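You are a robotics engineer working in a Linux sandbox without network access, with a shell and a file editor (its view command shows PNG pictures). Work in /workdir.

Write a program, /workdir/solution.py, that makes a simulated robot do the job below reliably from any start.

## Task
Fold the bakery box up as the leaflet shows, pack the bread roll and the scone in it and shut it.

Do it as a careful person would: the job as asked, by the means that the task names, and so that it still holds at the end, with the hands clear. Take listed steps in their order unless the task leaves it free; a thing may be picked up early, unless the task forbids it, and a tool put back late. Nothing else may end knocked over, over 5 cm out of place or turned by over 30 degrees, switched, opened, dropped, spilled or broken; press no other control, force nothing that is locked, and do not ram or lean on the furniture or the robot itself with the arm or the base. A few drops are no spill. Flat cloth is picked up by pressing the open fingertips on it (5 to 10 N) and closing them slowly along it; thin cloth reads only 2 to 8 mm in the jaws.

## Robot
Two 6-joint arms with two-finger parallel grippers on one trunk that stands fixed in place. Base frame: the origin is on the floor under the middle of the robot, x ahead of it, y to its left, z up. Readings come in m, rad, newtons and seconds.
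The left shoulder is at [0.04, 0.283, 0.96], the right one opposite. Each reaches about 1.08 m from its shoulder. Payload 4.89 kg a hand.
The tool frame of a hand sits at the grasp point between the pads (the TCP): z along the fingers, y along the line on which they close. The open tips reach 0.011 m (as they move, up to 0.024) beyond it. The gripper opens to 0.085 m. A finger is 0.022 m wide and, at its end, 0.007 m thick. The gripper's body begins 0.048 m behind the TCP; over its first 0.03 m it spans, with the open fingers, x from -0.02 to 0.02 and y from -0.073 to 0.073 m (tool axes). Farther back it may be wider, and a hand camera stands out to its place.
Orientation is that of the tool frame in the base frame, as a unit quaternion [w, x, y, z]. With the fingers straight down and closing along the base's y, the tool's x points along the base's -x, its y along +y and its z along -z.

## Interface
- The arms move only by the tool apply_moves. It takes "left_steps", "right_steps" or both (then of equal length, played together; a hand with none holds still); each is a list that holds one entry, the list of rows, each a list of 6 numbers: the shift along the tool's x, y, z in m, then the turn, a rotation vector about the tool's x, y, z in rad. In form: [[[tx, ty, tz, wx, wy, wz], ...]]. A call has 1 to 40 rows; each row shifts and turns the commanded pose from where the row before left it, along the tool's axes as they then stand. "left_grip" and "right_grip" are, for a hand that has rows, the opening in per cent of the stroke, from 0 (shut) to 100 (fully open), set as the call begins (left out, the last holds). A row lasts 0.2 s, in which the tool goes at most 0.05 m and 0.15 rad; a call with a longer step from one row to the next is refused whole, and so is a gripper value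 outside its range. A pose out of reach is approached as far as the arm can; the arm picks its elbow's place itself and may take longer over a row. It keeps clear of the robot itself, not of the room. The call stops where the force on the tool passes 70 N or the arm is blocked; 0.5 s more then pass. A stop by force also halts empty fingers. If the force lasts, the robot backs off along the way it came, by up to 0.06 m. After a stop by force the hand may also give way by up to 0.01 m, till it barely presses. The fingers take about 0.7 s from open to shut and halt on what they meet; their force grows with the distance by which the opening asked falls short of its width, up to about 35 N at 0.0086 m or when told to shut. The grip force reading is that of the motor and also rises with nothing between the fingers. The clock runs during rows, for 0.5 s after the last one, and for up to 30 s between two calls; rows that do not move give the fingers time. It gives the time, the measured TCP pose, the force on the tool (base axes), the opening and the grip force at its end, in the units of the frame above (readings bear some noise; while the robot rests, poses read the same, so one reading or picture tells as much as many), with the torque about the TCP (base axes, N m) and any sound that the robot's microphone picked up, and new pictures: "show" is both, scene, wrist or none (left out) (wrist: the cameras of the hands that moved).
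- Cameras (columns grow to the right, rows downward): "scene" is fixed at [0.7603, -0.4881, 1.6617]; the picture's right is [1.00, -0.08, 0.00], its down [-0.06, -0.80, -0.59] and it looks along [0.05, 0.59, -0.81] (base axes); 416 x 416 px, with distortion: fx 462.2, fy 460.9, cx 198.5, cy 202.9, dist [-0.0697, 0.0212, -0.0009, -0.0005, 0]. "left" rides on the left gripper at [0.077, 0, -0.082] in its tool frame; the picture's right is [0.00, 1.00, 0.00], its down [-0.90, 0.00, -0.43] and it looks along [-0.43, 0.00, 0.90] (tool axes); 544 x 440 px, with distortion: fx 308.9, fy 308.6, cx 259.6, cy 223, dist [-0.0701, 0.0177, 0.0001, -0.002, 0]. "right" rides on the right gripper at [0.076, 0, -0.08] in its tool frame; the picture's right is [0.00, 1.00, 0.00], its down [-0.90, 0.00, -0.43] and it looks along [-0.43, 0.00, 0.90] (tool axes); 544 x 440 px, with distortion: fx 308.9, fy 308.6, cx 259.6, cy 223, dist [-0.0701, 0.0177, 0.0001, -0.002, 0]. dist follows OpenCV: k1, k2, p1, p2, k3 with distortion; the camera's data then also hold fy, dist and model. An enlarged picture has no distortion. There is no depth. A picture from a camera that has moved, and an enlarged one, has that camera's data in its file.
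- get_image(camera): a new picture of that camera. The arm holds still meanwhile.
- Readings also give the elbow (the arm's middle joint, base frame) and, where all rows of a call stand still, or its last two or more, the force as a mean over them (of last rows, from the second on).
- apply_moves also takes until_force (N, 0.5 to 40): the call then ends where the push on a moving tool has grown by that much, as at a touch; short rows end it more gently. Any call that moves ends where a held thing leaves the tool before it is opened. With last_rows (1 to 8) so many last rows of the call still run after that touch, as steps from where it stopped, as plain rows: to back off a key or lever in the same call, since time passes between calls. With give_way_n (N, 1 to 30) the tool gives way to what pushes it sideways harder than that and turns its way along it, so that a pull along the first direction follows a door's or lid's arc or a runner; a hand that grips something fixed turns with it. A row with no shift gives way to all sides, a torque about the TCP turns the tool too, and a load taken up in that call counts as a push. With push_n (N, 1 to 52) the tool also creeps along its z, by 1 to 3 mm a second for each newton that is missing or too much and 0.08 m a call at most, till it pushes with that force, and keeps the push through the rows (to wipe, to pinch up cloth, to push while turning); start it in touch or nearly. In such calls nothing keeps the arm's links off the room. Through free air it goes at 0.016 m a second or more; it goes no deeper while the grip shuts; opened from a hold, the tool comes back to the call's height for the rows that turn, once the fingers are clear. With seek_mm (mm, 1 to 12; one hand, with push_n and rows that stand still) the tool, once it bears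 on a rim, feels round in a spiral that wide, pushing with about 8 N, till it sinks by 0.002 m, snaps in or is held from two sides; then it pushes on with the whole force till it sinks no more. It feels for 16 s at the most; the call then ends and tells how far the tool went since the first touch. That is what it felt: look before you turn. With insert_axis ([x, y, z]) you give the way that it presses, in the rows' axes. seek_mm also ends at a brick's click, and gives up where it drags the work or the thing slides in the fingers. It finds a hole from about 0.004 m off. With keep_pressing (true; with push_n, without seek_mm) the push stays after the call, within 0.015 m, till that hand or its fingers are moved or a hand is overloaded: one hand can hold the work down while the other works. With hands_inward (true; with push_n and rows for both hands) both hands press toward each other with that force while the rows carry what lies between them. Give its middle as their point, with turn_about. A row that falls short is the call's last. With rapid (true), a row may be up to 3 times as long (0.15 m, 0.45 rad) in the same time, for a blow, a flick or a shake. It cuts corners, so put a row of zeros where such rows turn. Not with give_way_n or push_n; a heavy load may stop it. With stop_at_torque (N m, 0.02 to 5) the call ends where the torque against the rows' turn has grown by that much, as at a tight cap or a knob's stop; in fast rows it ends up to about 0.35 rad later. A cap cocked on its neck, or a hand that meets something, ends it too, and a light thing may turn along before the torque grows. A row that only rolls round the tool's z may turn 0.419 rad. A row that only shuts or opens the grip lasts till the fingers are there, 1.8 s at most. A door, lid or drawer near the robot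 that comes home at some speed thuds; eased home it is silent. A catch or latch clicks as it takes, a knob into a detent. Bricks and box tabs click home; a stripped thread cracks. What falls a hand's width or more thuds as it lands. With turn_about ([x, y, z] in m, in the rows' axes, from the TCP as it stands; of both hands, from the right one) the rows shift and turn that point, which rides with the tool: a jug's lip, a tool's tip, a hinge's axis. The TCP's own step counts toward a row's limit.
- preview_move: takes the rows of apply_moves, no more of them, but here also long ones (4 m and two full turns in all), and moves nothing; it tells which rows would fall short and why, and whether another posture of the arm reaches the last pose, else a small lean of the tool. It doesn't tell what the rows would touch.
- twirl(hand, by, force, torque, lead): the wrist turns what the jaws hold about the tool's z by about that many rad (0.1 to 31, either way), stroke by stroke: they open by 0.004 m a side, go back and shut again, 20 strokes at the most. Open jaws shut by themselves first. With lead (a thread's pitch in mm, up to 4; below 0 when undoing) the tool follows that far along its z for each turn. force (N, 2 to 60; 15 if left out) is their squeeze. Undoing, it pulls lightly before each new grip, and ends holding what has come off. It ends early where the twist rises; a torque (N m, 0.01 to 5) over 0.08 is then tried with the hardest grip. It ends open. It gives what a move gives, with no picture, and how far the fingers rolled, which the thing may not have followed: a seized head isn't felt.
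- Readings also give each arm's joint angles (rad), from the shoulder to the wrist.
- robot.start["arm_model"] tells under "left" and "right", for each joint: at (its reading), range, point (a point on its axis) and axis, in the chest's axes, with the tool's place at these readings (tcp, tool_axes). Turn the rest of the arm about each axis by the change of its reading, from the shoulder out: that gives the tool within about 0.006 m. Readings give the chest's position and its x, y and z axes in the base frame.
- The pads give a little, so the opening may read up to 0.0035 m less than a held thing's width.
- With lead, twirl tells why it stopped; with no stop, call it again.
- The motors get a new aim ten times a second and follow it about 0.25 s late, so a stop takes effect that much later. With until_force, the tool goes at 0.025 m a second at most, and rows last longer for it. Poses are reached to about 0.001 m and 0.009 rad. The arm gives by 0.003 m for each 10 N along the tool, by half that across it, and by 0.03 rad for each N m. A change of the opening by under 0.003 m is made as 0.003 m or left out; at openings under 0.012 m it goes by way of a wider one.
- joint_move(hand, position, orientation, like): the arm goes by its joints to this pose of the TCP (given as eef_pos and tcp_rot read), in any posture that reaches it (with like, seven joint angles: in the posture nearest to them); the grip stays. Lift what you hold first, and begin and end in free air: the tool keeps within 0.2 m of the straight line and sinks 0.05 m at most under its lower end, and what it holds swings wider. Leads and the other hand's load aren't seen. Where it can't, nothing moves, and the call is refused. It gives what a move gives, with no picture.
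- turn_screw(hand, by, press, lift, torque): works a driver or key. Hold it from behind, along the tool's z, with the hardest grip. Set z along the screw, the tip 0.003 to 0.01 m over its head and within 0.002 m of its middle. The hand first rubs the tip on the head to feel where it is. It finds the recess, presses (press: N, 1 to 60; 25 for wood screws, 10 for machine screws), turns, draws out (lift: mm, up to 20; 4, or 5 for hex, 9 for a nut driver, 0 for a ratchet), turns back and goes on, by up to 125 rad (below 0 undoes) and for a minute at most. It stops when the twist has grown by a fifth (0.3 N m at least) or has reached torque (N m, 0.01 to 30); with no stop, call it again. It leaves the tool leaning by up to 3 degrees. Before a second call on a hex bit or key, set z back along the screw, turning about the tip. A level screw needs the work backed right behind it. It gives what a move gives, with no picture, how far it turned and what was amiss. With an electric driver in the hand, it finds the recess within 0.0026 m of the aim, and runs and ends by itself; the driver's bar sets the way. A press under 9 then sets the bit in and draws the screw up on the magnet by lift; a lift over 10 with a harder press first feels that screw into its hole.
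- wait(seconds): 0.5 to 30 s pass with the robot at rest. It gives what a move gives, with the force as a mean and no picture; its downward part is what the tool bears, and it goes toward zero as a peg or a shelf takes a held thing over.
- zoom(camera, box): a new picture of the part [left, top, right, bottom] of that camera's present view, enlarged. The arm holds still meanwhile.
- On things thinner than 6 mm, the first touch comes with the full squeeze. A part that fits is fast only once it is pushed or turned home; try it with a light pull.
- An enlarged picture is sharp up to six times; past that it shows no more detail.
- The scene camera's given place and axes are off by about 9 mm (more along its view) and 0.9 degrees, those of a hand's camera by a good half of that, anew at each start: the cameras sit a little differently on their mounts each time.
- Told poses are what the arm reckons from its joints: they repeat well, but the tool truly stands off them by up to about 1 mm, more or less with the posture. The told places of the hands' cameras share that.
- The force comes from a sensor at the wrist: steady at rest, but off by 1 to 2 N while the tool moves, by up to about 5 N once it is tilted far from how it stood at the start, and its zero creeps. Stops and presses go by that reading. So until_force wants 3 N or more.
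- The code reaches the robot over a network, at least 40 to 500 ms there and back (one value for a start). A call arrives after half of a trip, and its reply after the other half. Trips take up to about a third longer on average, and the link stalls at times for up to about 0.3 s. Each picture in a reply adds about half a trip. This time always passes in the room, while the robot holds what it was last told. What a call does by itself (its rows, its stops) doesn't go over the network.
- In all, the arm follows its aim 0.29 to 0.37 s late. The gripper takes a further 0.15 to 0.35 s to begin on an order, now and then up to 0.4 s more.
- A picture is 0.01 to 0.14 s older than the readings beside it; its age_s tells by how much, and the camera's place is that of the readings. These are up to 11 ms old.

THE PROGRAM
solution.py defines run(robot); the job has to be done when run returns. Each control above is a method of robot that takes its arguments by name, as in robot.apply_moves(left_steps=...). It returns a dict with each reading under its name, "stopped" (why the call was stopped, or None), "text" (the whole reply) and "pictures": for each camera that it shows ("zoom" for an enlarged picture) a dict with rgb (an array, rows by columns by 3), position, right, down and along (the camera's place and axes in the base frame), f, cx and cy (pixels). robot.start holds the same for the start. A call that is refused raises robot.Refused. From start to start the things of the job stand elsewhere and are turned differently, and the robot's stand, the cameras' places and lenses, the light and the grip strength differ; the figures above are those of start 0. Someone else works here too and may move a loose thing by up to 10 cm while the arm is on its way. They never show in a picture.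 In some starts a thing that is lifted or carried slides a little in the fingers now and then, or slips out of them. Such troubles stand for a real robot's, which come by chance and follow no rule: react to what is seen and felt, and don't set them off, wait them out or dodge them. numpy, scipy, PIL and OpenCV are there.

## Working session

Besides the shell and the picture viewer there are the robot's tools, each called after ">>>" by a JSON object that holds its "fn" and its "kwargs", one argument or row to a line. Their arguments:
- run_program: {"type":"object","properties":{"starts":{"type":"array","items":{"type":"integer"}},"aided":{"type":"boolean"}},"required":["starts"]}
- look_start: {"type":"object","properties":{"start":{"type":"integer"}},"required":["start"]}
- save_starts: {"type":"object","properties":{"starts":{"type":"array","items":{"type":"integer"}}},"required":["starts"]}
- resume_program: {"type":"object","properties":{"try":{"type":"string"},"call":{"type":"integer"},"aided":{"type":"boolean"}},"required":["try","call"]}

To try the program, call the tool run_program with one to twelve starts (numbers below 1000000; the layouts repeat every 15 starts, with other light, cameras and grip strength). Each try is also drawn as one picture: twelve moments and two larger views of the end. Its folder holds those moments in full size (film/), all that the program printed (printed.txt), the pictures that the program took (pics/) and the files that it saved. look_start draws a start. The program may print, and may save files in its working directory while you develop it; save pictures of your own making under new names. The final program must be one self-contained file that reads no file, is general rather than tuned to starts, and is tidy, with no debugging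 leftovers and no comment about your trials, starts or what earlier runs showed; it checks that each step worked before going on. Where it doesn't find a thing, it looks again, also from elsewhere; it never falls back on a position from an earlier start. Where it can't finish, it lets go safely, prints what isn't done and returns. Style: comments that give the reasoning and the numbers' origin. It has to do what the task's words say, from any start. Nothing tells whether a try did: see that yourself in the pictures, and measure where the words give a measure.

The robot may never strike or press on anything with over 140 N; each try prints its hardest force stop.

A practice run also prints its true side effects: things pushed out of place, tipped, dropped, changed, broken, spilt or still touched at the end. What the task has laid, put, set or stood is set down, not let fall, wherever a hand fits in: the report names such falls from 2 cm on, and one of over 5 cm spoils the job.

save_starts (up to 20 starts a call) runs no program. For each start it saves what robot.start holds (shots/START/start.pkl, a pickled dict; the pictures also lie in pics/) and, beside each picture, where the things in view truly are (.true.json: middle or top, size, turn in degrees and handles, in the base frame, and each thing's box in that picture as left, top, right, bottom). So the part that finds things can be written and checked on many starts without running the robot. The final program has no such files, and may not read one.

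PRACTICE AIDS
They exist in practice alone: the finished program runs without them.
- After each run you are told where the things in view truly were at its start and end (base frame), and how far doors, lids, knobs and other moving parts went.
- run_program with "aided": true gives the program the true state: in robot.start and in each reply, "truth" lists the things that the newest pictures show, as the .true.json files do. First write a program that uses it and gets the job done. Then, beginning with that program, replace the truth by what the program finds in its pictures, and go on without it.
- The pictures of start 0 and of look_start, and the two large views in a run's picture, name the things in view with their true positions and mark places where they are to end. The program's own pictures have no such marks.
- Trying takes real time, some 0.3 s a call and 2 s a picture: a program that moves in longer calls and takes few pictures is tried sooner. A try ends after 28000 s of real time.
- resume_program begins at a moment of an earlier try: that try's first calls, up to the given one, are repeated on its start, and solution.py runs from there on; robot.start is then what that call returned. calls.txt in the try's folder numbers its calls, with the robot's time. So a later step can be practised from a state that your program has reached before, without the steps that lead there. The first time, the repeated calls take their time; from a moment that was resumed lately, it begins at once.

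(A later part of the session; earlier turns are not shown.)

```bash
cd /workdir; cat src/d_poses.py; cat src/b_robot.py
```

```text
# ------------------------------------------------------- where the fingers go
# The leans were chosen with the gripper's outline so that nothing but a
# fingertip meets the card. A negative height is a press: the arm gives by
# 1 mm for about 2.5 N.

OVERHANG = 22  # while the body is folded, the table's edge lies this far in front of the box's middle
UPRIGHT = {'front': 85, 'back': 83}  # where the walls come to rest after their first bend
EARS = [(kind, side) for kind in ('back ear', 'front ear') for side in NAME]
LID_UP = {'back': 90, 'lid': 0}      # the lid, while it is held

# A shut hand pushes a panel round. Per crease angle: the spot on the panel,
# where the gripper's body lies from there and where its camera does.
PUSHES = {
    'back': [(45, (45, 91), (0.71, 0.48, 0.5), (0, -0.7, 0.7)),
             (65, (45, 93), (0.71, 0.46, 0.52), (0, -0.9, 0.4)),
             (90, (45, 93), (0.68, 0.4, 0.6), -Y),
             (120, (45, 93), (0.62, 0.35, 0.7), -Y),
             (146, (45, 93), (0.66, 0.25, 0.7), -Y)],
    'front': [(0, (40, -90), (0, -0.55, 0.83), X),
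              (45, (40, -90), (0.05, -0.55, 0.83), X),
              (90, (45, -93), (0.25, -0.4, 0.88), X),
              (146, (48, -93), (0.45, -0.2, 0.87), X)],
    'front ear': [(0, (108, -66), (0.3, -0.28, 0.91), -Y),
                  (160, (108, -66), (0.35, -0.2, 0.91), -Y)],
    'back ear': [(0, (112, 67), (0.6, -0.15, 0.78), (1, -0.3, 0)),
                 (90, (110, 65), (0.56, -0.2, 0.8), -Y),
                 (160, (108, 65), (0.42, -0.3, 0.85), -Y)],
    'wing': [(0, (104, 163), (0.8, -0.1, 0.59), -Y),
             (90, (104, 163), (0.8, -0.25, 0.55), -Y),
             (165, (104, 163), (0.6, -0.6, 0.53), -Y)]}


def rocked(angle):
    """The blank, tipped forward over the table's edge."""
    return hinge(-OVERHANG * Y, X, angle)


def push(hand, kind, angle, others={}, rock=0, clear=0):
    """The shut fingers against a panel that stands at `angle`."""
    keys = np.array([np.hstack(key) for key in PUSHES[kind]])
    key = np.array([np.interp(angle + rock, keys[:, 0], column) for column in keys.T])
    name = kind if kind in PANELS else (kind, hand)
    panel = rocked(rock) @ folded({**others, name: angle})[name]
    return touch(panel, (hand * key[1], key[2]), lean(hand, key[3:6], key[6:9]), clear=clear)


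def beside_ear(hand, kind, walls, far):
    """The shut fingers 17 mm off an ear's outer face. Coming from `far` above,
    they keep 30 mm further out at the back, where the lid's wing stands."""
    return shift(push(hand, kind, 0, walls), *((hand * 30 * far, 20) if kind == 'back ear' else (0, -17)))


def behind_front(hand, y):
    """The shut fingers inside the front wall, 10 mm below its top."""
    return tip((hand * 45, y, WALL - 10), lean(hand, (0.35, -0.1, 0.93), X))


def tilted(hand, outward=0, forward=0, camera=-Y):
    """Tool axes that lean to the hand's own side and toward the front wall."""
    return lean(hand, (np.tan(outward * DEG), -np.tan(forward * DEG), 1), camera)


def clamp(hand, height, rock=0):
    """The tips on the floor, one each side of the table's edge, 62 mm apart:
    turning them about the edge rocks the blank."""
    return rocked(rock) @ tip((hand * 20, -10, CARD + height), tilted(hand, 20, camera=-X), 62, -11 * X)


def low_pin(hand, height):
    """The tips, 68 mm apart, holding the floor down from under the back wall's sweep."""
    return tip((0, -3, CARD + height), tilted(hand, 0, 45), 68, 11 * X)


def side_pin(hand, height):
    """The tips, 50 mm apart, holding the floor down beside the front wall's sweep."""
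    return tip((hand * 42, 10, CARD + height), tilted(hand, 0, 10), 50, 11 * X)


def straddle(hand, height):
    """The tips, 30 mm apart, holding the box down either side of a side crease."""
    return tip((hand * 78.3, -5, CARD + height), tilted(hand, 0, 5.7), 30, 11 * X)


def under_side(hand, angle, y, outward, forward):
    """The shut fingers under a side panel's front corner, which overhangs the
    table. It rides on their flank, 33 mm above the tips."""
    return tip((hand * (74.5 + 111.3 * np.cos(angle * DEG)), y, 111.3 * np.sin(angle * DEG) - 33),
               tilted(hand, outward, forward))


def beside_side(hand, y):
    """The shut fingers, nearly upright, just off that corner."""
    return tip((hand * 203, y, -30), tilted(hand, 20, 8))


def behind_side(hand, outer, roll, radius, outward, opening):
    """One fingertip against the inner wall, `radius` from its crease."""
    panel = folded(side_angles(hand, outer, roll))['inner', hand]
    return touch(panel, (hand * (INNER_X + radius), 0), tilted(hand, outward), opening, fingers=(hand,))


def around_side(hand, roll, outward):
    """Pose and opening with one pad on the rolled-over inner wall, 41 mm from
    its crease, and the other 1 mm off the outer wall."""
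    spot = carry(folded(side_angles(hand, 90, roll))['inner', hand], (hand * (INNER_X + 41), 0, -CARD / 2))
    opening = (82.45 - hand * spot[0]) / np.cos(outward * DEG)
    return tip(spot, tilted(hand, outward), opening, hand * opening / 2 * Y), opening


def cupping(hand, x, z):
    """The open jaws round a side that has sprung back half way, by the outer fingertip."""
    return tip((hand * x, 0, z), tilted(hand, 40), 85, -hand * 42.5 * Y)


def on_top(hand, height):
    """The shut fingers on the middle of a side wall's top."""
    return tip((hand * 78, 0, CARD + WALL + height), DOWN)


# The roll is a dome, which slides out of the jaws unless they take it by its foot.
GRIP_HEIGHT = 5
SET_HEIGHT = 13  # with the tips this high, the knuckles just clear the walls
OVER_WALL = 85   # and this high, a pastry passes 20 mm over them
# Places in the box, with the jaws' turn, that keep a pastry off the wings and the flap.
SPOTS = [(-28, 14, 0), (31, -4, 22), (-31, -4, -22), (31, 16, -22), (-31, 16, 22)]


def holding(place, height, turn, forward=0, opening=52):
    """The jaws astride a pastry at `place`, with the tips' lowest corners at
    `height`. A leaning hand goes further over, to bring those corners to the middle."""
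    R, low = rot(Z, turn) @ tilted(RIGHT, 0, forward), 11 * np.sin(forward * DEG)
    return tip((*place[:2] - low * R[:2, 0], height + low), R, opening)


def tips_height(T):
    """The `height` of such a pose."""
    return carry(T, tip_length(52) * Z)[2] - 11 * abs(T[2, 0])


def inside(place):
    return abs(place[0]) < 65 and abs(place[1]) < 42


def astride_lid(hand, height, y, outward):
    """The fingers either side of the upright lid, `height` above its crease."""
    return tip((hand * (25 + outward / 5), 51 + y, CARD / 2 + WALL + height + outward / 12),
               tilted(hand, outward, camera=X))


def astride_flap(hand, lid, flap):
    """The fingers, 6 mm apart, either side of the flap, from its far end."""
    panel = folded({**LID_UP, 'lid': lid, 'flap': flap})['flap']
    return tip(carry(panel, (hand * 25, FLAP_Y + 16, 0)), axes(-panel[:3, 1], hand * X), 6)


RIM_OPENING = 30  # two tips apart keep the box from turning


def on_rim(hand, height, overlap=7):
    """The tips on the front half of a side wall's top, reaching `overlap` over its outer edge; the
    wing comes down 8 mm inside that. Leaning out by 21 degrees keeps the gripper out of the flap's
    way. With more lean, tips that slide would wedge the box aside, whose friction angle is 24."""
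    return tip((hand * 81.45, -20, CARD + WALL + height), tilted(hand, 21, camera=X), RIM_OPENING, (overlap - 11) * X)


def before_flap(hand, lid):
    """The side of the shut fingers against the far edge of the flap, at its usual 55 degrees.
    That angle is hard to see from above, so the tips reach 26 mm further down."""
    edge = carry(folded({**LID_UP, 'lid': lid, 'flap': 55})['flap'], (hand * 20, FLAP_Y + 48, 0))
    return tip(edge - (0, 13, 26), tilted(hand, camera=X))


TUCK_OPENING = 46  # so wide that the back finger stays off the lid while the front one bends the flap


def tucking(hand, forward):
    """Axes of the hand that shuts the lid, and the sign of its front finger."""
    R = tilted(hand, 0, forward, X)
    return R, -np.sign(R[1, 1])


def wiping(hand, y, z):
    R, front = tucking(hand, 0)
    return tip((hand * 20, y, z), R, TUCK_OPENING, front * (TUCK_OPENING / 2 + 3.5) * Y)


def on_flap(hand, lid, flap):
    """The front finger on the flap's outer face, 27 mm from its crease. Once the
    flap is bent past square, this lean puts the back finger on the lid."""
    R, front = tucking(hand, max(-4, lid - 59))
    panel = folded({**LID_UP, 'lid': lid, 'flap': flap})['flap']
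    return touch(panel, (hand * 20, FLAP_Y + 27), R, TUCK_OPENING, fingers=(front,))


def on_lid(hand, lid, inset, forward):
    """The back finger on the lid, `inset` from the flap's crease."""
    R, front = tucking(hand, forward)
    spot = carry(folded({**LID_UP, 'lid': lid})['lid'], (hand * 20, FLAP_Y - inset, -CARD / 2))
    return tip(spot, R, TUCK_OPENING, -front * TUCK_OPENING / 2 * Y)


def body_reach(lead):
    """The poses that ask most of the arms while the body is folded."""
    poses = [(-lead, shift(push(-lead, 'back', 0, rock=45, clear=20), -lead * 90)), (lead, clamp(lead, -5, 45)),
             (lead, shift(push(lead, 'front', 0), 0, -32, -28))]
    for hand in NAME:
        poses += [(hand, shift(beside_ear(hand, kind, UPRIGHT, True), z=60)) for kind in ('back ear', 'front ear')]
        poses += [(hand, beside_side(hand, -52)), (hand, under_side(hand, 0, -44, 30, 8))]
    return poses + [(-lead, shift(push(-lead, 'front', 62), -lead * 20, -30, 50))]


def lid_reach(packer, lead):
    """The same while one hand packs the box and the hand `lead` shuts it."""
    poses = [(-lead, astride_lid(-lead, 155, 35, 25)), (lead, astride_lid(lead, 155, 35, 0)),
             (lead, astride_flap(lead, -30, 112)), (lead, wiping(lead, 102, 200)),
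             (packer, holding(SPOTS[0], 200, 0))]
    for hand in NAME:
        poses += [(hand, shift(push(hand, 'wing', 0, LID_UP, clear=14), hand * 40)),
                  (hand, back_off(push(hand, 'wing', 70, LID_UP), 70))]
    return poses


# --------------------------------------------------------------------- the arms

class Arm:
    """Kinematics of one arm, to judge poses before they are asked for."""
    JOINTS = [0, 1, 3, 4, 5, 6]  # the readings' third joint is fixed

    def __init__(self, start, hand):
        model, chest = start['arm_model'][NAME[hand]], np.array(start['chest position'])
        self.home, self.range = (np.array(model[key])[self.JOINTS] for key in ('at', 'range'))
        self.points = (np.array(model['point'])[self.JOINTS] + chest) * 1000
        self.axes = np.array([unit(axis) for axis in np.array(model['axis'])[self.JOINTS]])
        self.tool = pose((model['tcp'] + chest) * 1000, axes(model['tool_axes'][2], np.array(model['tool_axes'][0])))

    def forward(self, q):
        """The tool's pose, and the joints' places and axes, at the angles q."""
        M, points, directions = np.eye(4), [], []
        for point, axis, angle in zip(self.points, self.axes, q - self.home):
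            M = M @ hinge(point, axis, angle / DEG)
            points.append(carry(M, point))
            directions.append(M[:3, :3] @ axis)
        return M @ self.tool, np.array(points), np.array(directions)

    def solve(self, T):
        """Joint angles for a tool pose in the arm's starting posture, and what
        is missed (mm, with a turn counted at a lever of 300 mm)."""
        q = self.home.copy()
        for _ in range(40):
            now, points, directions = self.forward(q)
            miss = np.r_[T[:3, 3] - now[:3, 3], 300 * now[:3, :3] @ turn_between(now, T)]
            if np.linalg.norm(miss) < 0.2:
                break
            J = np.r_[np.cross(directions, now[:3, 3] - points).T, 300 * directions.T]
            step = J.T @ np.linalg.solve(J @ J.T + 100 * np.eye(6), miss)
            q += step * min(1, 0.5 / np.abs(step).max())
            q[:5] = np.clip(q[:5], *self.range[:5].T)
            q[5] = (q[5] + np.pi) % (2 * np.pi) - np.pi
        return q, np.linalg.norm(miss)

    def strain(self, T, walls=()):
        """0 for a comfortable pose, about 1 for one on the verge of failing:
        the elbow nearly straight or folded, the wrist near its end or its
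        singular posture, or the forearm near the trunk or a wall."""
        q, miss = self.solve(T)
        if miss > 1:
            return 10
        points = self.forward(q)[1][2:]
        # The robot keeps its wrists about 70 mm from the part of its trunk at x < 160, z < 780.
        trunk = np.hypot(np.maximum(points[:, 0] - 160, 0), np.maximum(points[:, 2] - 780, 0)).min()
        # The links and their housings reach 45 mm from the joints.
        room = min((offset - (points @ normal).max() - 45 for normal, offset in walls), default=np.inf)
        # At an elbow bend of 159 degrees the wrist meets the shoulder.
        over = [(40 - q[2] / DEG) / 25, (q[2] / DEG - 149) / 9, (abs(q[5]) / DEG - 155) / 18,
                (0.55 - abs(np.sin(q[4]))) / 0.3, (110 - trunk) / 45, (60 - room) / 45]
        return np.sum(np.maximum(over, 0) ** 2)


class Hands:
    """Moves the hands through poses given in `frame` (the box's pose in the
    base frame) and keeps track of what they were last told."""

    def __init__(self, robot):
        self.robot = robot
        self.reading = robot.start
        self.arm = {hand: Arm(robot.start, hand) for hand in NAME}
        self.frame = np.eye(4)
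        self.told = {hand: self.measured(hand) for hand in NAME}
        self.clicks = 0

    def note(self, reply):
        if 'left_eef_pos' in reply:
            self.reading = reply
        self.clicks += 'click' in str(reply.get('heard'))
        return reply

    def measured(self, hand):
        w, x, y, z = self.reading[NAME[hand] + '_tcp_rot']
        return pose(np.array(self.reading[NAME[hand] + '_eef_pos']) * 1000,
                    Rotation.from_quat([x, y, z, w]).as_matrix())

    def at(self, hand):
        return inv(self.frame) @ self.measured(hand)

    def aim(self, hand):
        return inv(self.frame) @ self.told[hand]

    def force(self, hand):
        key = NAME[hand] + '_mean force'
        return self.frame[:3, :3].T @ self.reading.get(key, self.reading[NAME[hand] + '_contact_force'])

    def opening(self, hand):
        return self.reading[NAME[hand] + '_gripper_width'] * 1000

    def squeeze(self, hand):
        return self.reading[NAME[hand] + '_finger_force']

    def wait(self, seconds):
        self.note(self.robot.wait(seconds=seconds))

    def rows(self, paths, step, turn):
        """The hands' paths, cut into rows of at most `step` and `turn` that
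        pass the waypoints together."""
        rows = {hand: [self.told[hand]] for hand in paths}
        for i in range(max(map(len, paths.values()))):
            legs = {hand: (rows[hand][-1], path[min(i, len(path) - 1)]) for hand, path in paths.items()}
            count = int(max(np.max(np.divide(gap(*leg), (step, turn))) for leg in legs.values()) + 0.999) or 1
            for hand, leg in legs.items():
                rows[hand] += [blend(*leg, (k + 1) / count) for k in range(count)]
        return {hand: poses[1:] for hand, poses in rows.items()}

    def together(self, paths, step=40, turn=7.5, grips=None, rest=0, until=None, carrying=False):
        """Play {hand: poses}, then stand still for `rest` rows. Returns False
        where the move ends early, at a touch of `until` N or because what is
        being carried is lost."""
        paths = {hand: [self.frame @ T for T in path] for hand, path in paths.items()}
        rows = {hand: poses + poses[-1:] * rest for hand, poses in self.rows(paths, step, turn).items()}
        hitches = 0
        while any(rows.values()):
            call = {'until_force': until} if until else {}
            for hand, poses in rows.items():
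                steps = [inv(A) @ B for A, B in zip([self.told[hand]] + poses, poses[:40])]
                call[NAME[hand] + '_steps'] = [[[*map(float, S[:3, 3] / 1000), *map(float, turn_between(np.eye(4), S))]
                                                for S in steps]]
                if grips and hand in grips:
                    call[NAME[hand] + '_grip'] = float(np.clip(grips[hand] / 0.85, 0, 100))
                self.told[hand] = poses[:40][-1]
            stopped, grips = self.note(self.robot.apply_moves(**call))['stopped'], None
            if not stopped:
                rows = {hand: poses[40:] for hand, poses in rows.items()}
                continue
            # A stop sets both hands' aims to where they stand.
            meant, self.told = self.told, {hand: self.measured(hand) for hand in NAME}
            let_go = 'left the tool' in stopped
            if (let_go and carrying) or (until and 'as much as was asked' in stopped):
                return False
            hitches += 1
            if not let_go or hitches > 3:
                raise Trouble(stopped)
            # Card that leaves the fingertips stops the call as well. That is meant to
            # happen, so go on from there, with the other hand pressing as before.
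            done = int(stopped.split('row ')[1].split()[0]) - 1
            rows = self.rows({hand: rows[hand][done:] if hand in rows else [meant[hand]] for hand in NAME},
                             step + 1, turn + 0.5)
        for hand in paths:
            distance, angle = gap(self.measured(hand), self.told[hand])
            if distance > 3 + np.linalg.norm(self.force(hand)) / 2 or angle > 10:
                self.told[hand] = self.measured(hand)  # an arm that falls short takes its aim with it
            if distance > 25 or angle > 10:
                raise Trouble(f'the {NAME[hand]} hand falls {distance:.0f} mm short of a pose')
        return True

    def go(self, hand, *path, grip=None, **how):
        return self.together({hand: path}, grips=None if grip is None else {hand: grip}, **how)

    def grip(self, hand, opening, **how):
        return self.go(hand, self.aim(hand), grip=opening, rest=5, **how)

    def rise(self, hand, height):
        if self.aim(hand)[2, 3] < height - 1:
            self.go(hand, shift(self.aim(hand), z=height - self.aim(hand)[2, 3]))

    def travel(self, hand, goal, **how):
        """Straight through free air. The tool turns as it would if the joints
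        went evenly, so that the wrist never has to pass its end."""
        arm, start = self.arm[hand], self.aim(hand)
        q0 = np.array(self.reading[NAME[hand] + '_joint angles'])[Arm.JOINTS]
        q1, miss = arm.solve(self.frame @ goal)
        if miss > 1:
            raise Trouble(f'a pose is out of the {NAME[hand]} arm\'s reach')
        count = int(np.abs(q1 - q0)[3:].max() / 0.5) + 1
        path = [pose(blend(start, goal, t)[:3, 3], self.frame[:3, :3].T @ arm.forward(q0 + (q1 - q0) * t)[0][:3, :3])
                for t in np.arange(1, count) / count]
        return self.go(hand, *path, goal, **how)

    def reach(self, hand, goal, height, **how):
        """Up to `height`, across and down to the goal."""
        self.rise(hand, height)
        self.travel(hand, shift(goal, z=max(0, height - goal[2, 3])), **how)
        if goal[2, 3] < height:
            self.go(hand, goal)
```

```bash
cd /workdir; cat src/a_geometry.py; cat src/f_run.py; cat mk.sh
```

```text
"""Fold the bakery box, pack the bread roll and the scone in it and shut it.

Lengths are in mm and angles in degrees. The box frame has its origin on the
table under the middle of the box's floor, X to the box's right, Y toward the
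lid and Z up. A hand is LEFT or RIGHT, which is also the sign of X on its side,
so that one routine serves both sides.

Flat card can't be pinched off a table, so the blank is drawn to the table's
front edge, where a finger gets under it. A crease keeps only about 0.6 of the
angle at which it is held, so each panel is bent well past square and held
there for some seconds before the next one is started.
"""
from collections import Counter
from functools import partial

import cv2
import numpy as np
from scipy.optimize import least_squares
from scipy.spatial.distance import cdist
from scipy.spatial.transform import Rotation

LEFT, RIGHT = -1, 1
NAME = {LEFT: 'left', RIGHT: 'right'}
DEG = np.pi / 180
X, Y, Z = np.eye(3)


class Trouble(Exception):
    """The job can't go on; the text says why."""


# ---------------------------------------------------------------- rigid motions

def unit(v):
    return np.asarray(v, float) / np.linalg.norm(v)


def pose(p=(0, 0, 0), R=np.eye(3)):
    T = np.eye(4)
    T[:3, :3], T[:3, 3] = R, p
    return T


def rot(axis, angle):
    return cv2.Rodrigues(unit(axis) * angle * DEG)[0]


def hinge(point, axis, angle):
    R = rot(axis, angle)
    return pose(point - R @ point, R)


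def flat_pose(x, y, z, yaw):
    return pose((x, y, z), rot(Z, yaw))


def yaw_of(T):
    return np.arctan2(T[1, 0], T[0, 0]) / DEG


def inv(T):
    return pose(-T[:3, :3].T @ T[:3, 3], T[:3, :3].T)


def carry(T, points):
    return np.asarray(points, float) @ T[:3, :3].T + T[:3, 3]


def shift(T, x=0, y=0, z=0):
    return pose((x, y, z)) @ T


def back_off(T, distance):
    """The tool pose T, drawn back along its fingers."""
    return T @ pose((0, 0, -distance))


def axes(z, x):
    """The rotation with this z axis and its x axis as near to x as may be."""
    z = unit(z)
    x = unit(x - z * np.dot(x, z))
    return np.stack([x, np.cross(z, x), z], 1)


def turn_between(A, B):
    return Rotation.from_matrix(A[:3, :3].T @ B[:3, :3]).as_rotvec()


def blend(A, B, t):
    return pose(A[:3, 3] * (1 - t) + B[:3, 3] * t, A[:3, :3] @ cv2.Rodrigues(turn_between(A, B) * t)[0])


def gap(A, B):
    """Distance and angle between two poses."""
    return np.linalg.norm(A[:3, 3] - B[:3, 3]), np.linalg.norm(turn_between(A, B)) / DEG


# -------------------------------------------------------------------- the blank

CARD = 1.5      # thickness of the card
WALL = 54       # height of the walls
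LID_Y = 105.1   # crease between back wall and lid, on the flat blank
FLAP_Y = 204.9  # crease between lid and tuck flap
INNER_X = 139.5  # crease where a side's inner wall begins


def blank_panels():
    """Name -> (parent, point on the crease, its direction, outline), traced
    from a picture of the flat blank. Parents come before their children; the
    panels that exist on both sides are named (kind, side)."""
    def whole(half):
        return half + [(-x, y) for x, y in half[::-1]]

    panels = {
        'floor': (None, None, None, whole([(80.7, -51), (80.7, 51)])),
        'front': ('floor', -51 * Y, -X, whole([(0.1, -94), (7.8, -97.2), (11, -105), (78.4, -105), (78.4, -51)])),
        'back': ('floor', 51 * Y, X, whole([(78.4, 51), (78.4, LID_Y)])),
        'lid': ('back', LID_Y * Y, X, whole([(72.6, LID_Y), (72.6, FLAP_Y)])),
        'flap': ('lid', FLAP_Y * Y, X, whole([(68, FLAP_Y), (68, 232.7), (65.5, 242.7), (58, 250), (48, 252.7)]))}
    ear = [(78.4, 53.3), (121, 53.3), (125, 57), (125, 87.7), (100, 102), (78.4, 103.3)]
    for side in (LEFT, RIGHT):
        for kind, parent, outline in (
                ('front ear', 'front', [(x, -y) for x, y in ear]),
                ('back ear', 'back', ear),
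                ('outer', 'floor', [(80.7, -52), (134.7, -52), (134.7, 52), (80.7, 52)]),
                ('top', ('outer', side), [(134.7, -49), (INNER_X, -49), (INNER_X, 49), (134.7, 49)]),
                ('inner', ('top', side), [(INNER_X, -48.7), (191.3, -45.8), (191.3, 45.8), (INNER_X, 48.7)]),
                ('wing', 'lid', [(72.6, 106.5), (81, 108.6), (88, 112), (95.7, 118), (106, 129.7), (118, 148.5),
                                 (118, 183.3), (72.6, 199)])):
            panels[kind, side] = (parent, side * outline[0][0] * X, -side * Y, [(side * x, y) for x, y in outline])
    return panels


PANELS = blank_panels()
OUTLINE = {name: np.c_[panel[3], np.zeros(len(panel[3]))] for name, panel in PANELS.items()}


def folded(angles):
    """Where each panel's flat coordinates lie in the box frame (z = 0 is the
    middle of the card, the outer face is below), for these crease angles."""
    place = {'floor': pose(CARD / 2 * Z)}
    for name, (parent, point, axis, _) in PANELS.items():
        if parent:
            place[name] = place[parent] @ hinge(point, axis, angles.get(name, 0))
    return place


def side_angles(side, outer, roll):
    """A side wall stood up by `outer`, its inner wall rolled over by `roll`."""
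    return {('outer', side): outer, ('top', side): roll / 2, ('inner', side): roll / 2}


# ------------------------------------------------------------------ the fingers

def tip_length(opening):
    """How far the tips reach beyond the TCP; the fingers swing on an arc."""
    return np.interp(opening, [0, 17, 34, 51, 68, 85], [24.2, 24.6, 23.4, 21, 17.2, 11.1])


def tip(point, R, opening=0, at=(0, 0, 0)):
    """Tool pose that puts the spot `at` of the fingertips' plane on `point`."""
    return pose(point - R @ (at + tip_length(opening) * Z), R)


def lean(side, body, camera=-Y):
    """Tool axes with the gripper's body lying toward `body` from the tips and
    its camera toward `camera`; both are given for the right side."""
    mirror = np.array([side, 1, 1])
    return axes(-mirror * body, mirror * camera)


def touch(panel, spot, R, opening=0, fingers=(-1, 1), clear=0):
    """Tool pose whose fingertip meets the outer face of a panel, over the flat
    point `spot`. A tip is 22 x 7 mm and thickens to 13 mm from 6 mm up."""
    corners = np.array([(a * x, f * (opening / 2 + y), z) for f in fingers for a in (-1, 1)
                        for x, y, z in ((11, 0, 0), (11, 7, 0), (7, 13, -6))])
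    middle = np.mean(fingers) * (opening / 2 + 3.5) * Y
    depth = ((corners - middle) @ R.T @ panel[:3, 2]).max()
    return tip(carry(panel, [*spot, -CARD / 2 - depth - clear]), R, opening, middle)


DOWN = lean(RIGHT, Z)  # fingers down, closing along X, camera on the side away from the lid


def run(robot):
    job = Job(robot)
    left = job.work()
    if left:
        job.retreat()
        print('Not done: ' + '; '.join(left) + '.')
    else:
        print('The box is folded, packed and shut.')
#!/bin/bash
# ./mk.sh        -> development build (with hooks);  ./mk.sh final -> the plain program
cd /workdir
if [ "$1" = final ]; then cat src/[a-f]_*.py > solution.py; else
cat src/[a-e]_*.py > solution.py
J=$(cat src/[a-d]_*.py | wc -l); H=$(wc -l < solution.py)
echo "JOB_LINE, HOOK_LINE = $J, $H" >> solution.py
sed -e '/^exec(open(.\/workdir\/dev\/cfg.py/{r dev/cfg.py
d}' -e '/^exec(open(.\/workdir\/dev\/over.py/{r dev/over.py
d}' dev/hooks.py >> solution.py; fi
python3 -c "import solution" && echo built
```

```bash
cd /workdir; cat src/c_vision.py
```

```text
# ----------------------------------------------------------------------- seeing

CAMERA = pose((77, 0, -82), axes((-0.43, 0, 0.9), Y))  # a hand's camera in its tool frame, as specified


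def eye(target, distance, heading, slant):
    """Tool pose whose camera sees `target` from `distance`, along a line that is
    `slant` off the vertical toward `heading`. The fingers hide the lower third
    of the picture, so the target is put 8 degrees above its middle."""
    sight = rot(Z, heading) @ rot(Y, -slant) @ -Z
    return pose(target - distance * sight, rot(Z, heading) @ rot(Y, -slant - 8) @ axes(-Z, Y)) @ inv(CAMERA)


class View:
    """A picture from a hand's camera. Colours are taken as logs of ratios, so
    that the light's strength drops out and its cast only shifts them. In
    `warm` (red/blue) card and floor lie about 0.45 below the table's wood; in
    `red` (red/green) a baked crust lies above everything else."""

    def __init__(self, picture, opening, mount):
        self.told = pose(np.array(picture['position']) * 1000, axes(picture['along'], np.array(picture['right'])))
        self.mount = mount
        self.K = np.array([[picture['f'], 0, picture['cx']], [0, picture['fy'], picture['cy']], [0, 0, 1]])
        self.dist = np.array(picture['dist'], float)
        r, g, b = cv2.split(np.log(cv2.GaussianBlur(picture['rgb'].astype(np.float32), (0, 0), 0.7) + 4))
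        self.warm, self.red, self.light = r - b, r - g, (r + g + b) / 3
        self.tone = cv2.merge([self.light, self.warm])
        fingers, end = np.zeros(r.shape, np.uint8), tip_length(opening)
        for side in (-1, 1):
            inner, outer = side * opening / 2, side * (opening / 2 + 13)
            for part in ([(x, y, z) for x in (-11, 11) for y in (inner, outer) for z in (end, end - 40)],
                         [(x, y, end - z) for x in (-20, 20) for y, z in ((inner, 38), (outer, 34), (inner / 2, 62),
                                                                          (side * 70, 48), (side * 70, 62))]):
                corners = self.pixels(carry(inv(CAMERA @ mount), part))
                cv2.fillConvexPoly(fingers, cv2.convexHull(corners.astype(np.int32)), 1)
        fingers[-10:] = 1  # the palm
        # The mount's error shifts the fingers by up to 25 pixels, but they are far darker than the rest.
        away = cv2.distanceTransform(1 - fingers, cv2.DIST_L2, 3)
        dark = (away < 28) & (self.light < np.percentile(self.light, 75) - 0.9)
        self.seen = cv2.erode(np.float32((away > 5) & ~dark), np.ones((7, 7)), borderValue=0)
        warm = self.warm[(self.seen > 0) & (self.light > 3.5)]
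        self.wood = np.median(warm[warm > np.percentile(warm, 93) - 0.2])

    @property
    def camera(self):
        return self.told @ self.mount

    def pixels(self, points):
        """Pixels of points given in the camera's frame."""
        x, y = np.moveaxis(np.clip(points[..., :2] / np.maximum(points[..., 2:], 1), -1.6, 1.6), -1, 0)
        k1, k2, p1, p2, k3 = self.dist
        r2 = x * x + y * y
        gain = 1 + r2 * (k1 + r2 * (k2 + r2 * k3))
        x, y = x * gain + 2 * p1 * x * y + p2 * (r2 + 2 * x * x), y * gain + p1 * (r2 + 2 * y * y) + 2 * p2 * x * y
        return np.stack([self.K[0, 0] * x + self.K[0, 2], self.K[1, 1] * y + self.K[1, 2]], -1)

    def project(self, points):
        return self.pixels(carry(inv(self.camera), points))

    def on_level(self, points, z):
        """Where points appear to lie on the level z."""
        origin = self.camera[:3, 3]
        return origin + (points - origin) * (z - origin[2]) / (points[..., 2:] - origin[2])

    def is_card(self):
        """+1 where it's paler than wood, -1 on wood, 0 where nothing is seen."""
        return np.clip((self.wood - 0.22 - self.warm) / 0.1, -1, 1) * self.seen


def sample(image, pixels):
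    values = cv2.remap(image, np.float32(pixels).reshape(len(pixels), -1, 2), None, cv2.INTER_LINEAR)
    return values.reshape(pixels.shape[:-1] + image.shape[2:])


def level_grid(centre, half, cell):
    """Points of a level square, as rows of rising y and columns of rising x."""
    steps = np.arange(-round(half / cell), round(half / cell) + 1) * cell
    x, y = np.meshgrid(steps, steps)
    return np.stack([x, y, 0 * x], -1) + centre


def search_card(views, angles, guess, reach, turns):
    """Coarse search, within `reach` of the pose `guess` and for these turns of
    it, for card just inside the box's silhouette and wood just outside it.
    Returns a score (1 for a whole silhouette) and the pose."""
    cell, half = 4, 320
    centre, place = guess[:3, 3], folded(angles)
    maps = [sample(view.is_card(), view.project(level_grid(centre, half + reach, cell))) for view in views]
    best = (-1, guess)
    for turn in turns:
        box, score = guess @ pose(R=rot(Z, turn)), 0
        for view, seen in zip(views, maps):
            mask = np.zeros((2 * half // cell + 1,) * 2, np.float32)
            for name, outline in OUTLINE.items():
                corners = view.on_level(carry(box @ place[name], outline), centre[2]) - centre
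                cv2.fillPoly(mask, [np.int32((corners[:, :2] + half) / cell * 8)], 1, shift=3)
            band = mask - cv2.GaussianBlur(mask, (0, 0), 12 / cell)
            score = score + cv2.matchTemplate(seen, band / np.abs(band).sum(), cv2.TM_CCORR) / len(views)
        _, peak, _, at = cv2.minMaxLoc(score)
        if peak > best[0]:
            best = (peak, shift(box, *(np.array(at) - round(reach / cell)) * cell))
    return best


def rim_points(spacing=5):
    """Per panel: points along its outline, the outline's direction there, and
    whether they lie on the crease that it hangs by."""
    points = {}
    for name, outline in OUTLINE.items():
        rows = []
        for a, b in zip(outline, np.roll(outline, -1, 0)):
            count = int(np.linalg.norm(b - a) / spacing)
            rows += [(a + (b - a) * (k + 0.5) / count, unit(b - a)) for k in range(count)]
        spots, along = np.array(rows).transpose(1, 0, 2)
        parent, point, axis, _ = PANELS[name]
        off_crease = np.linalg.norm(np.cross(spots - point, axis), axis=1) if parent else np.ones(len(spots))
        points[name] = spots, along, off_crease < 0.1
    return points


RIM = rim_points()


def rim(box, angles, ahead=0):
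    place = folded(angles)
    return np.concatenate([carry(box @ place[name], spots + ahead * along) for name, (spots, along, _) in RIM.items()])


def panel_map():
    """The flat blank as a picture of panel numbers, a pixel to the mm, with its origin at (260, 260)."""
    numbers = np.zeros((520, 520), np.uint8)
    for number, outline in enumerate(OUTLINE.values(), 1):
        cv2.fillPoly(numbers, [np.int32((outline[:, :2] + 260) * 8)], number, shift=3)
    return numbers


PANEL_MAP = panel_map()


def contour(view, box, angles):
    """The rim points at which the view has card in front of something farther
    off, or a sharp crease: their numbers, their pixels, the edge's normals in
    the picture, and their weights, which add up to the length drawn."""
    points, ahead, origin = rim(box, angles), rim(box, angles, 1), view.camera[:3, 3]
    across = np.cross(points - origin, ahead - points)
    across *= 2.5 / np.linalg.norm(across, axis=1, keepdims=True)
    rays = np.stack([points, points - across, points + across]) - origin
    first = np.full(rays.shape[:2], np.inf)
    for number, place in enumerate(folded(angles).values(), 1):
        flat = inv(box @ place)
        start, ways = carry(flat, origin), rays @ flat[:3, :3].T
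        shares = np.clip(-start[2] / (ways[..., 2] + 1e-9), 0, 9)
        x, y = np.moveaxis(np.int32(np.clip(start[:2] + shares[..., None] * ways[..., :2] + 260.5, 0, 519)), -1, 0)
        first = np.where((PANEL_MAP[y, x] == number) & (shares > 0), np.minimum(first, shares), first)
    beyond = (first - 1) * np.linalg.norm(rays[0], axis=1)
    pixels = view.project(points)
    normals = (view.project(ahead) - pixels)[:, ::-1] * (1, -1)
    length = np.linalg.norm(normals, axis=1)
    crease = np.concatenate([on_crease & (angles.get(name, 0) > 35) for name, (_, _, on_crease) in RIM.items()])
    # An edge that points at the camera says nothing.
    index = np.flatnonzero((beyond[0] > -3) & (crease | (beyond[1:].max(0) > 10)) & (length > 0.25 * length.mean())
                           & (sample(view.seen, pixels) > 0.99))
    pixels = pixels[index]
    weights = 1 / np.exp(-cdist(pixels, pixels, 'sqeuclidean') / 24).sum(1)
    return index, pixels, normals[index] / length[index, None], weights


def contrast(view, pixels, normals, offsets):
    """The change of lightness and warmth between successive offsets along the normals."""
    probes = pixels[..., None, :] + np.asarray(offsets)[:, None] * normals[:, None]
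    return np.linalg.norm(np.diff(sample(view.tone, probes), axis=-2), axis=-1)


def evidence(view, pixels, normals, weights):
    """Points for the contour where the picture has an edge (0.1 is grain, 0.25 a
    clear edge), less points where it has none."""
    strength = np.clip((contrast(view, pixels, normals, (-2, 0, 2)).sum(-1) - 0.1) / 0.15, 0, 1)
    return ((strength - 0.4) * sample(view.seen, pixels)) @ weights


def find_steps(view, pixels, normals, span):
    """Along each normal, how far off the edge lies, and whether there is one."""
    offsets = np.arange(-span - 2, span + 2.1, 0.5)
    change = contrast(view, pixels, normals, offsets)
    offsets = offsets[1:] - 0.25
    change *= sample(view.seen, pixels[:, None] + offsets[:, None] * normals[:, None]) > 0.99
    step = cv2.blur(change, (5, 1)) * 5
    best = (np.sqrt(step) * (1 - 0.3 * (offsets / span) ** 2) * (np.abs(offsets) < span)).argmax(1)
    weight = change ** 2 * (np.abs(offsets - offsets[best, None]) < 2.1) + 1e-12
    return weight @ offsets / weight.sum(1), step[np.arange(len(best)), best] > 0.13


WIDE_SPANS = (16, 9, 5, 3, 2)  # pixels searched round after round, from a start that may be 15 mm off


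def fit(views, model, scales, spans=WIDE_SPANS[2:]):
    """Adjust the parameters of `model`, which gives (box pose, crease angles)
    and may set the cameras' mounts, till the contour lies on the pictures'
    edges. The parameters start at 0 and are expected within about `scales`."""
    x = np.zeros(len(scales))
    for span in spans:
        matches = []
        for view in views:
            index, pixels, normals, _ = contour(view, *model(x))
            if len(index):
                offsets, found = find_steps(view, pixels, normals, span)
                matches.append((view, index[found], normals[found], (pixels + offsets[:, None] * normals)[found]))

        def misses(x):
            points = rim(*model(x))
            off = [((view.project(points[index]) - edge) * normals).sum(1) for view, index, normals, edge in matches]
            # Points that were matched with some other edge are to count little.
            return np.concatenate([x / scales] + [miss / (1 + (4 * miss / span) ** 2) ** 0.4 for miss in off])

        x = least_squares(misses, x, x_scale=scales, max_nfev=10).x
    return model(x)


def support(view, box, angles):
    index, *edges = contour(view, box, angles)
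    return evidence(view, *edges) if len(index) else 0


def borne_out(view, box, angles):
    """The share of the contour that the picture bears out."""
    return support(view, box, angles) / max(contour(view, box, angles)[3].sum(), 50) + 0.4


def likely_poses(view, box, angles):
    """Starts for a fit: `box` itself, and the three poses within 30 mm and 9 degrees that suit
    the picture best. One start is too few, for a wall's top, its foot and the table's edge
    run side by side and are easily taken for each other."""
    index, _, normals, weights = contour(view, box, angles)
    if len(index) < 20:
        return [box]
    points, moves = rim(np.eye(4), angles)[index], level_grid(0, 30, 3).reshape(-1, 3)
    turned = [box @ pose(R=rot(Z, turn)) for turn in np.arange(-9, 9.1, 1.5)]
    scores = np.array([evidence(view, view.project(carry(T, points) + moves[:, None]), normals, weights)
                       for T in turned])
    poses = [box]
    for _ in range(3):
        turn, move = np.unravel_index(scores.argmax(), scores.shape)
        poses.append(shift(turned[turn], *moves[move]))
        scores[:, np.linalg.norm(moves - moves[move], axis=1) < 5] = -np.inf
    return poses


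def read_box(view, box, angles, moved, fixed):
    """The box's pose and crease angles, from a view and what they are expected to be, and the
    share of the contour that is then borne out. The creases in `moved` may stand at any angle,
    those in `fixed` at no other, and the rest within some degrees."""
    expected, angles = angles, dict(angles)
    free = [name for name in PANELS if name in angles and name not in fixed]

    def model(x):
        return box @ flat_pose(x[0], x[1], 0, x[2]), {**angles, **{
            name: angles[name] + turn for name, turn in zip(free, x[3:])}}

    for _ in range(2):
        for name in [name for name in free if name in moved]:
            angles[name] = max(np.r_[angles[name], -30:120:2.5], key=lambda angle: support(
                view, box, {**angles, name: angle}) - min(abs(angle - expected[name]), 30) / 15)
        box, angles = fit([view], model, np.array([5, 5, 2] + [3] * len(free)))
    return box, angles, borne_out(view, box, angles)


def find_edge(view, centre):
    """The table's edge that faces the robot, near `centre` on its top, as a
    pose with X along it to the right and Y into the table; None if too little
    of it shows. The camera has to be over the table, lest it see the apron."""
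    grid = level_grid(centre, 450, 3)
    pixels = view.project(grid)
    seen = cv2.erode(sample(view.seen, pixels), np.ones((7, 7))) > 0.99
    card = sample(view.is_card(), pixels)
    slope = np.stack(np.gradient(cv2.GaussianBlur(-card, (0, 0), 1))[::-1], -1)
    steep = seen & (np.linalg.norm(slope, axis=2) > 0.2)
    points, wood, slope = (grid[steep] - centre)[:, :2], (grid[card < -0.5] - centre)[:, :2], slope[steep]
    best, bounds = (0, 0, 0), np.arange(-450, 60, 6)
    for angle in np.arange(-75, 75):  # each step onto wood votes for the lines through it
        normal = rot(Z, angle)[:2, 0]
        votes = np.histogram(points @ normal, bounds, weights=slope @ normal)[0]
        # The blank's far side is such a step too, but it has wood in the 12 to 90 mm before it.
        before = np.convolve(np.histogram(wood @ normal, bounds)[0], np.arange(16) > 2)[:len(votes)]
        votes[before > 300] = 0
        best = max(best, (votes.max(), angle, bounds[votes.argmax()] + 3))
    if best[0] < 10:  # a full step gives a vote to each cell, so this is an edge of 30 mm
        return None
    edge = pose(centre, rot(Z, best[1] - 90)) @ pose(best[2] * Y)
    along = np.arange(-450, 450, 4.0)
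    for span in (8, 3):
        line = carry(edge, along[:, None] * X)
        pixels = view.project(line)
        across = view.project(line + edge[:3, 1]) - pixels
        scale = np.linalg.norm(across, axis=1)
        offsets, found = find_steps(view, pixels, across / scale[:, None], span)
        if found.sum() < 30:
            return None
        offsets = (offsets / scale)[found]
        line_fit = least_squares(lambda p: p[0] + p[1] * along[found] / 300 - offsets, [0, 0], loss='cauchy')
        edge = edge @ flat_pose(0, line_fit.x[0], 0, line_fit.x[1] / 300 / DEG)
    return edge if np.sum(np.abs(line_fit.fun) < 1.5) >= 30 else None


def table_ends(views, edge):
    """How far the wood is seen to reach to the left and right along the edge."""
    along = np.arange(-1200, 1200, 10.0)
    strip = carry(edge, np.stack(np.broadcast_arrays(along[:, None], np.arange(20, 200, 10.0), 0), -1))
    wood = np.max([(sample(view.is_card(), view.project(strip)) < -0.5).mean(1) for view in views], 0)
    reached = np.r_[0, along[wood > 0.5]]
    return reached.min(), reached.max()


def find_pastries(view, centre, reach):
    """The round patches of crust within `reach` of `centre`, best first, as they appear on
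    that point's level. The pastries are 50 to 60 mm across, and at least 0.06 redder than
    what lies round them. A little of the lightness is added, since the wood's grain is red
    only where it is dark."""
    cell, crust = 2, view.red + 0.08 * view.light
    grid = level_grid(centre, reach + 44, cell)
    pixels = view.project(grid)
    seen = sample(view.seen, pixels)
    colour = seen * sample(crust, pixels)
    x, y, _ = np.moveaxis(level_grid(0, 44, cell), -1, 0)
    radius, hour = np.hypot(x, y), np.arctan2(y, x) // (30 * DEG) % 12

    def mean(patch, least):
        patch = np.float32(patch) / patch.sum()
        part = cv2.filter2D(seen, -1, patch, borderType=cv2.BORDER_CONSTANT)
        return np.where(part > least, cv2.filter2D(colour, -1, patch) / np.maximum(part, least), -9)

    middle = mean(radius <= 22, 0.9)
    ring = np.array([mean((abs(radius - 35.5) < 5) & (hour == k), 0.5) for k in range(12)])
    # A streak of grain goes on at two opposite sides, a corner of bare table over a third of
    # the ring. The other pastry covers a quarter of it at the most.
    around = np.maximum((ring[:6] + ring[6:]).max(0) / 2, np.sort(ring, 0)[-4])
    wood = np.median(crust[view.is_card() < -0.5])
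    score = (middle - around) * (middle > wood + 0.03) * (np.median(ring, 0) > -1)
    score[np.linalg.norm(grid - centre, axis=2) > reach] = 0
    found = []
    while score.max() > 0.04:
        near = np.linalg.norm(grid - grid[np.unravel_index(score.argmax(), score.shape)], axis=2)
        found.append(grid[(near < 12) & (score > 0.85 * score.max())].mean(0))
        score[near < 42] = 0
    return found
```

```bash
cd /workdir; ls runs | tail -30; ls runs/073_start225 runs/073_start225/film; cat runs/073_start225/printed.txt; sed -n 370,460p runs/073_start225/calls.txt | cut -c1-200
```

```text
070_start203
070_start204
070_start206
070_start207
070_start208
071_start166
072_start209
072_start210
072_start211
072_start213
072_start214
072_start216
072_start217
072_start219
072_start220
072_start221
072_start222
072_start223
073_start224
073_start225
073_start226
073_start228
073_start229
073_start231
073_start232
073_start234
073_start235
073_start236
073_start237
073_start238
runs/073_start225:
calls.txt
film
film.png
pics
printed.txt
solution.py

runs/073_start225/film:
00_0s.png
01_37s.png
02_78s.png
03_135s.png
04_199s.png
05_300s.png
06_426s.png
07_611s.png
08_811s.png
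09_1003s.png
10_1202s.png
11_1358s.png
Trouble at "fold the tuck flap in": stopped in row 16 (left hand): the arm was blocked (forearm on something outside); the commanded pose is now the measured one
The box is folded, packed and shut.
370 1027.8 s apply_moves
371 1029.8 s apply_moves
372 1031.3 s apply_moves
373 1034.2 s apply_moves
374 1038.5 s apply_moves
375 1040.8 s apply_moves
376 1041.3 s get_image
377 1053.7 s apply_moves
378 1055.4 s apply_moves
379 1057.7 s apply_moves
380 1059.7 s apply_moves
381 1064.5 s apply_moves
382 1066.2 s apply_moves
383 1068.1 s apply_moves
384 1070.5 s apply_moves
385 1073.0 s apply_moves
386 1077.4 s apply_moves
387 1080.3 s apply_moves
388 1082.5 s apply_moves
389 1084.2 s apply_moves
390 1086.9 s apply_moves
391 1089.9 s apply_moves
392 1091.4 s apply_moves
393 1092.7 s apply_moves
394 1097.4 s apply_moves
395 1098.8 s apply_moves
396 1104.1 s apply_moves
397 1106.4 s apply_moves
398 1106.9 s get_image
399 1139.8 s apply_moves
400 1142.1 s apply_moves
401 1142.6 s get_image
402 1175.6 s apply_moves
403 1177.3 s apply_moves
404 1180.9 s apply_moves
405 1182.8 s apply_moves
406 1187.1 s apply_moves
407 1188.9 s apply_moves
408 1190.8 s apply_moves
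409 1194.0 s apply_moves
410 1195.7 s apply_moves
411 1197.4 s apply_moves
412 1201.7 s apply_moves
413 1206.7 s wait
414 1209.0 s apply_moves
415 1210.5 s apply_moves
416 1212.9 s apply_moves
417 1214.6 s apply_moves
418 1218.9 s apply_moves
419 1220.4 s apply_moves
420 1225.7 s apply_moves
421 1228.0 s apply_moves
422 1228.5 s get_image
423 1238.4 s apply_moves
424 1240.7 s apply_moves
425 1241.2 s get_image
426 1252.2 s apply_moves
427 1254.5 s apply_moves
428 1255.0 s get_image
429 1261.3 s apply_moves
430 1265.8 s apply_moves
431 1267.5 s apply_moves
432 1269.4 s apply_moves
433 1271.1 s apply_moves
434 1273.2 s apply_moves
435 1274.9 s apply_moves
436 1276.6 s apply_moves
437 1278.1 s apply_moves
438 1279.8 s apply_moves
439 1281.7 s apply_moves
440 1285.6 s apply_moves
441 1287.5 s apply_moves
442 1289.8 s apply_moves
443 1291.8 s apply_moves
444 1293.3 s apply_moves
445 1306.3 s wait
446 1309.6 s apply_moves
447 1311.3 s apply_moves
448 1315.7 s apply_moves
449 1317.4 s apply_moves
450 1319.7 s apply_moves
451 1321.2 s apply_moves
452 1323.5 s apply_moves
453 1324.0 s get_image
454 1354.4 s apply_moves
455 1357.5 s apply_moves
```

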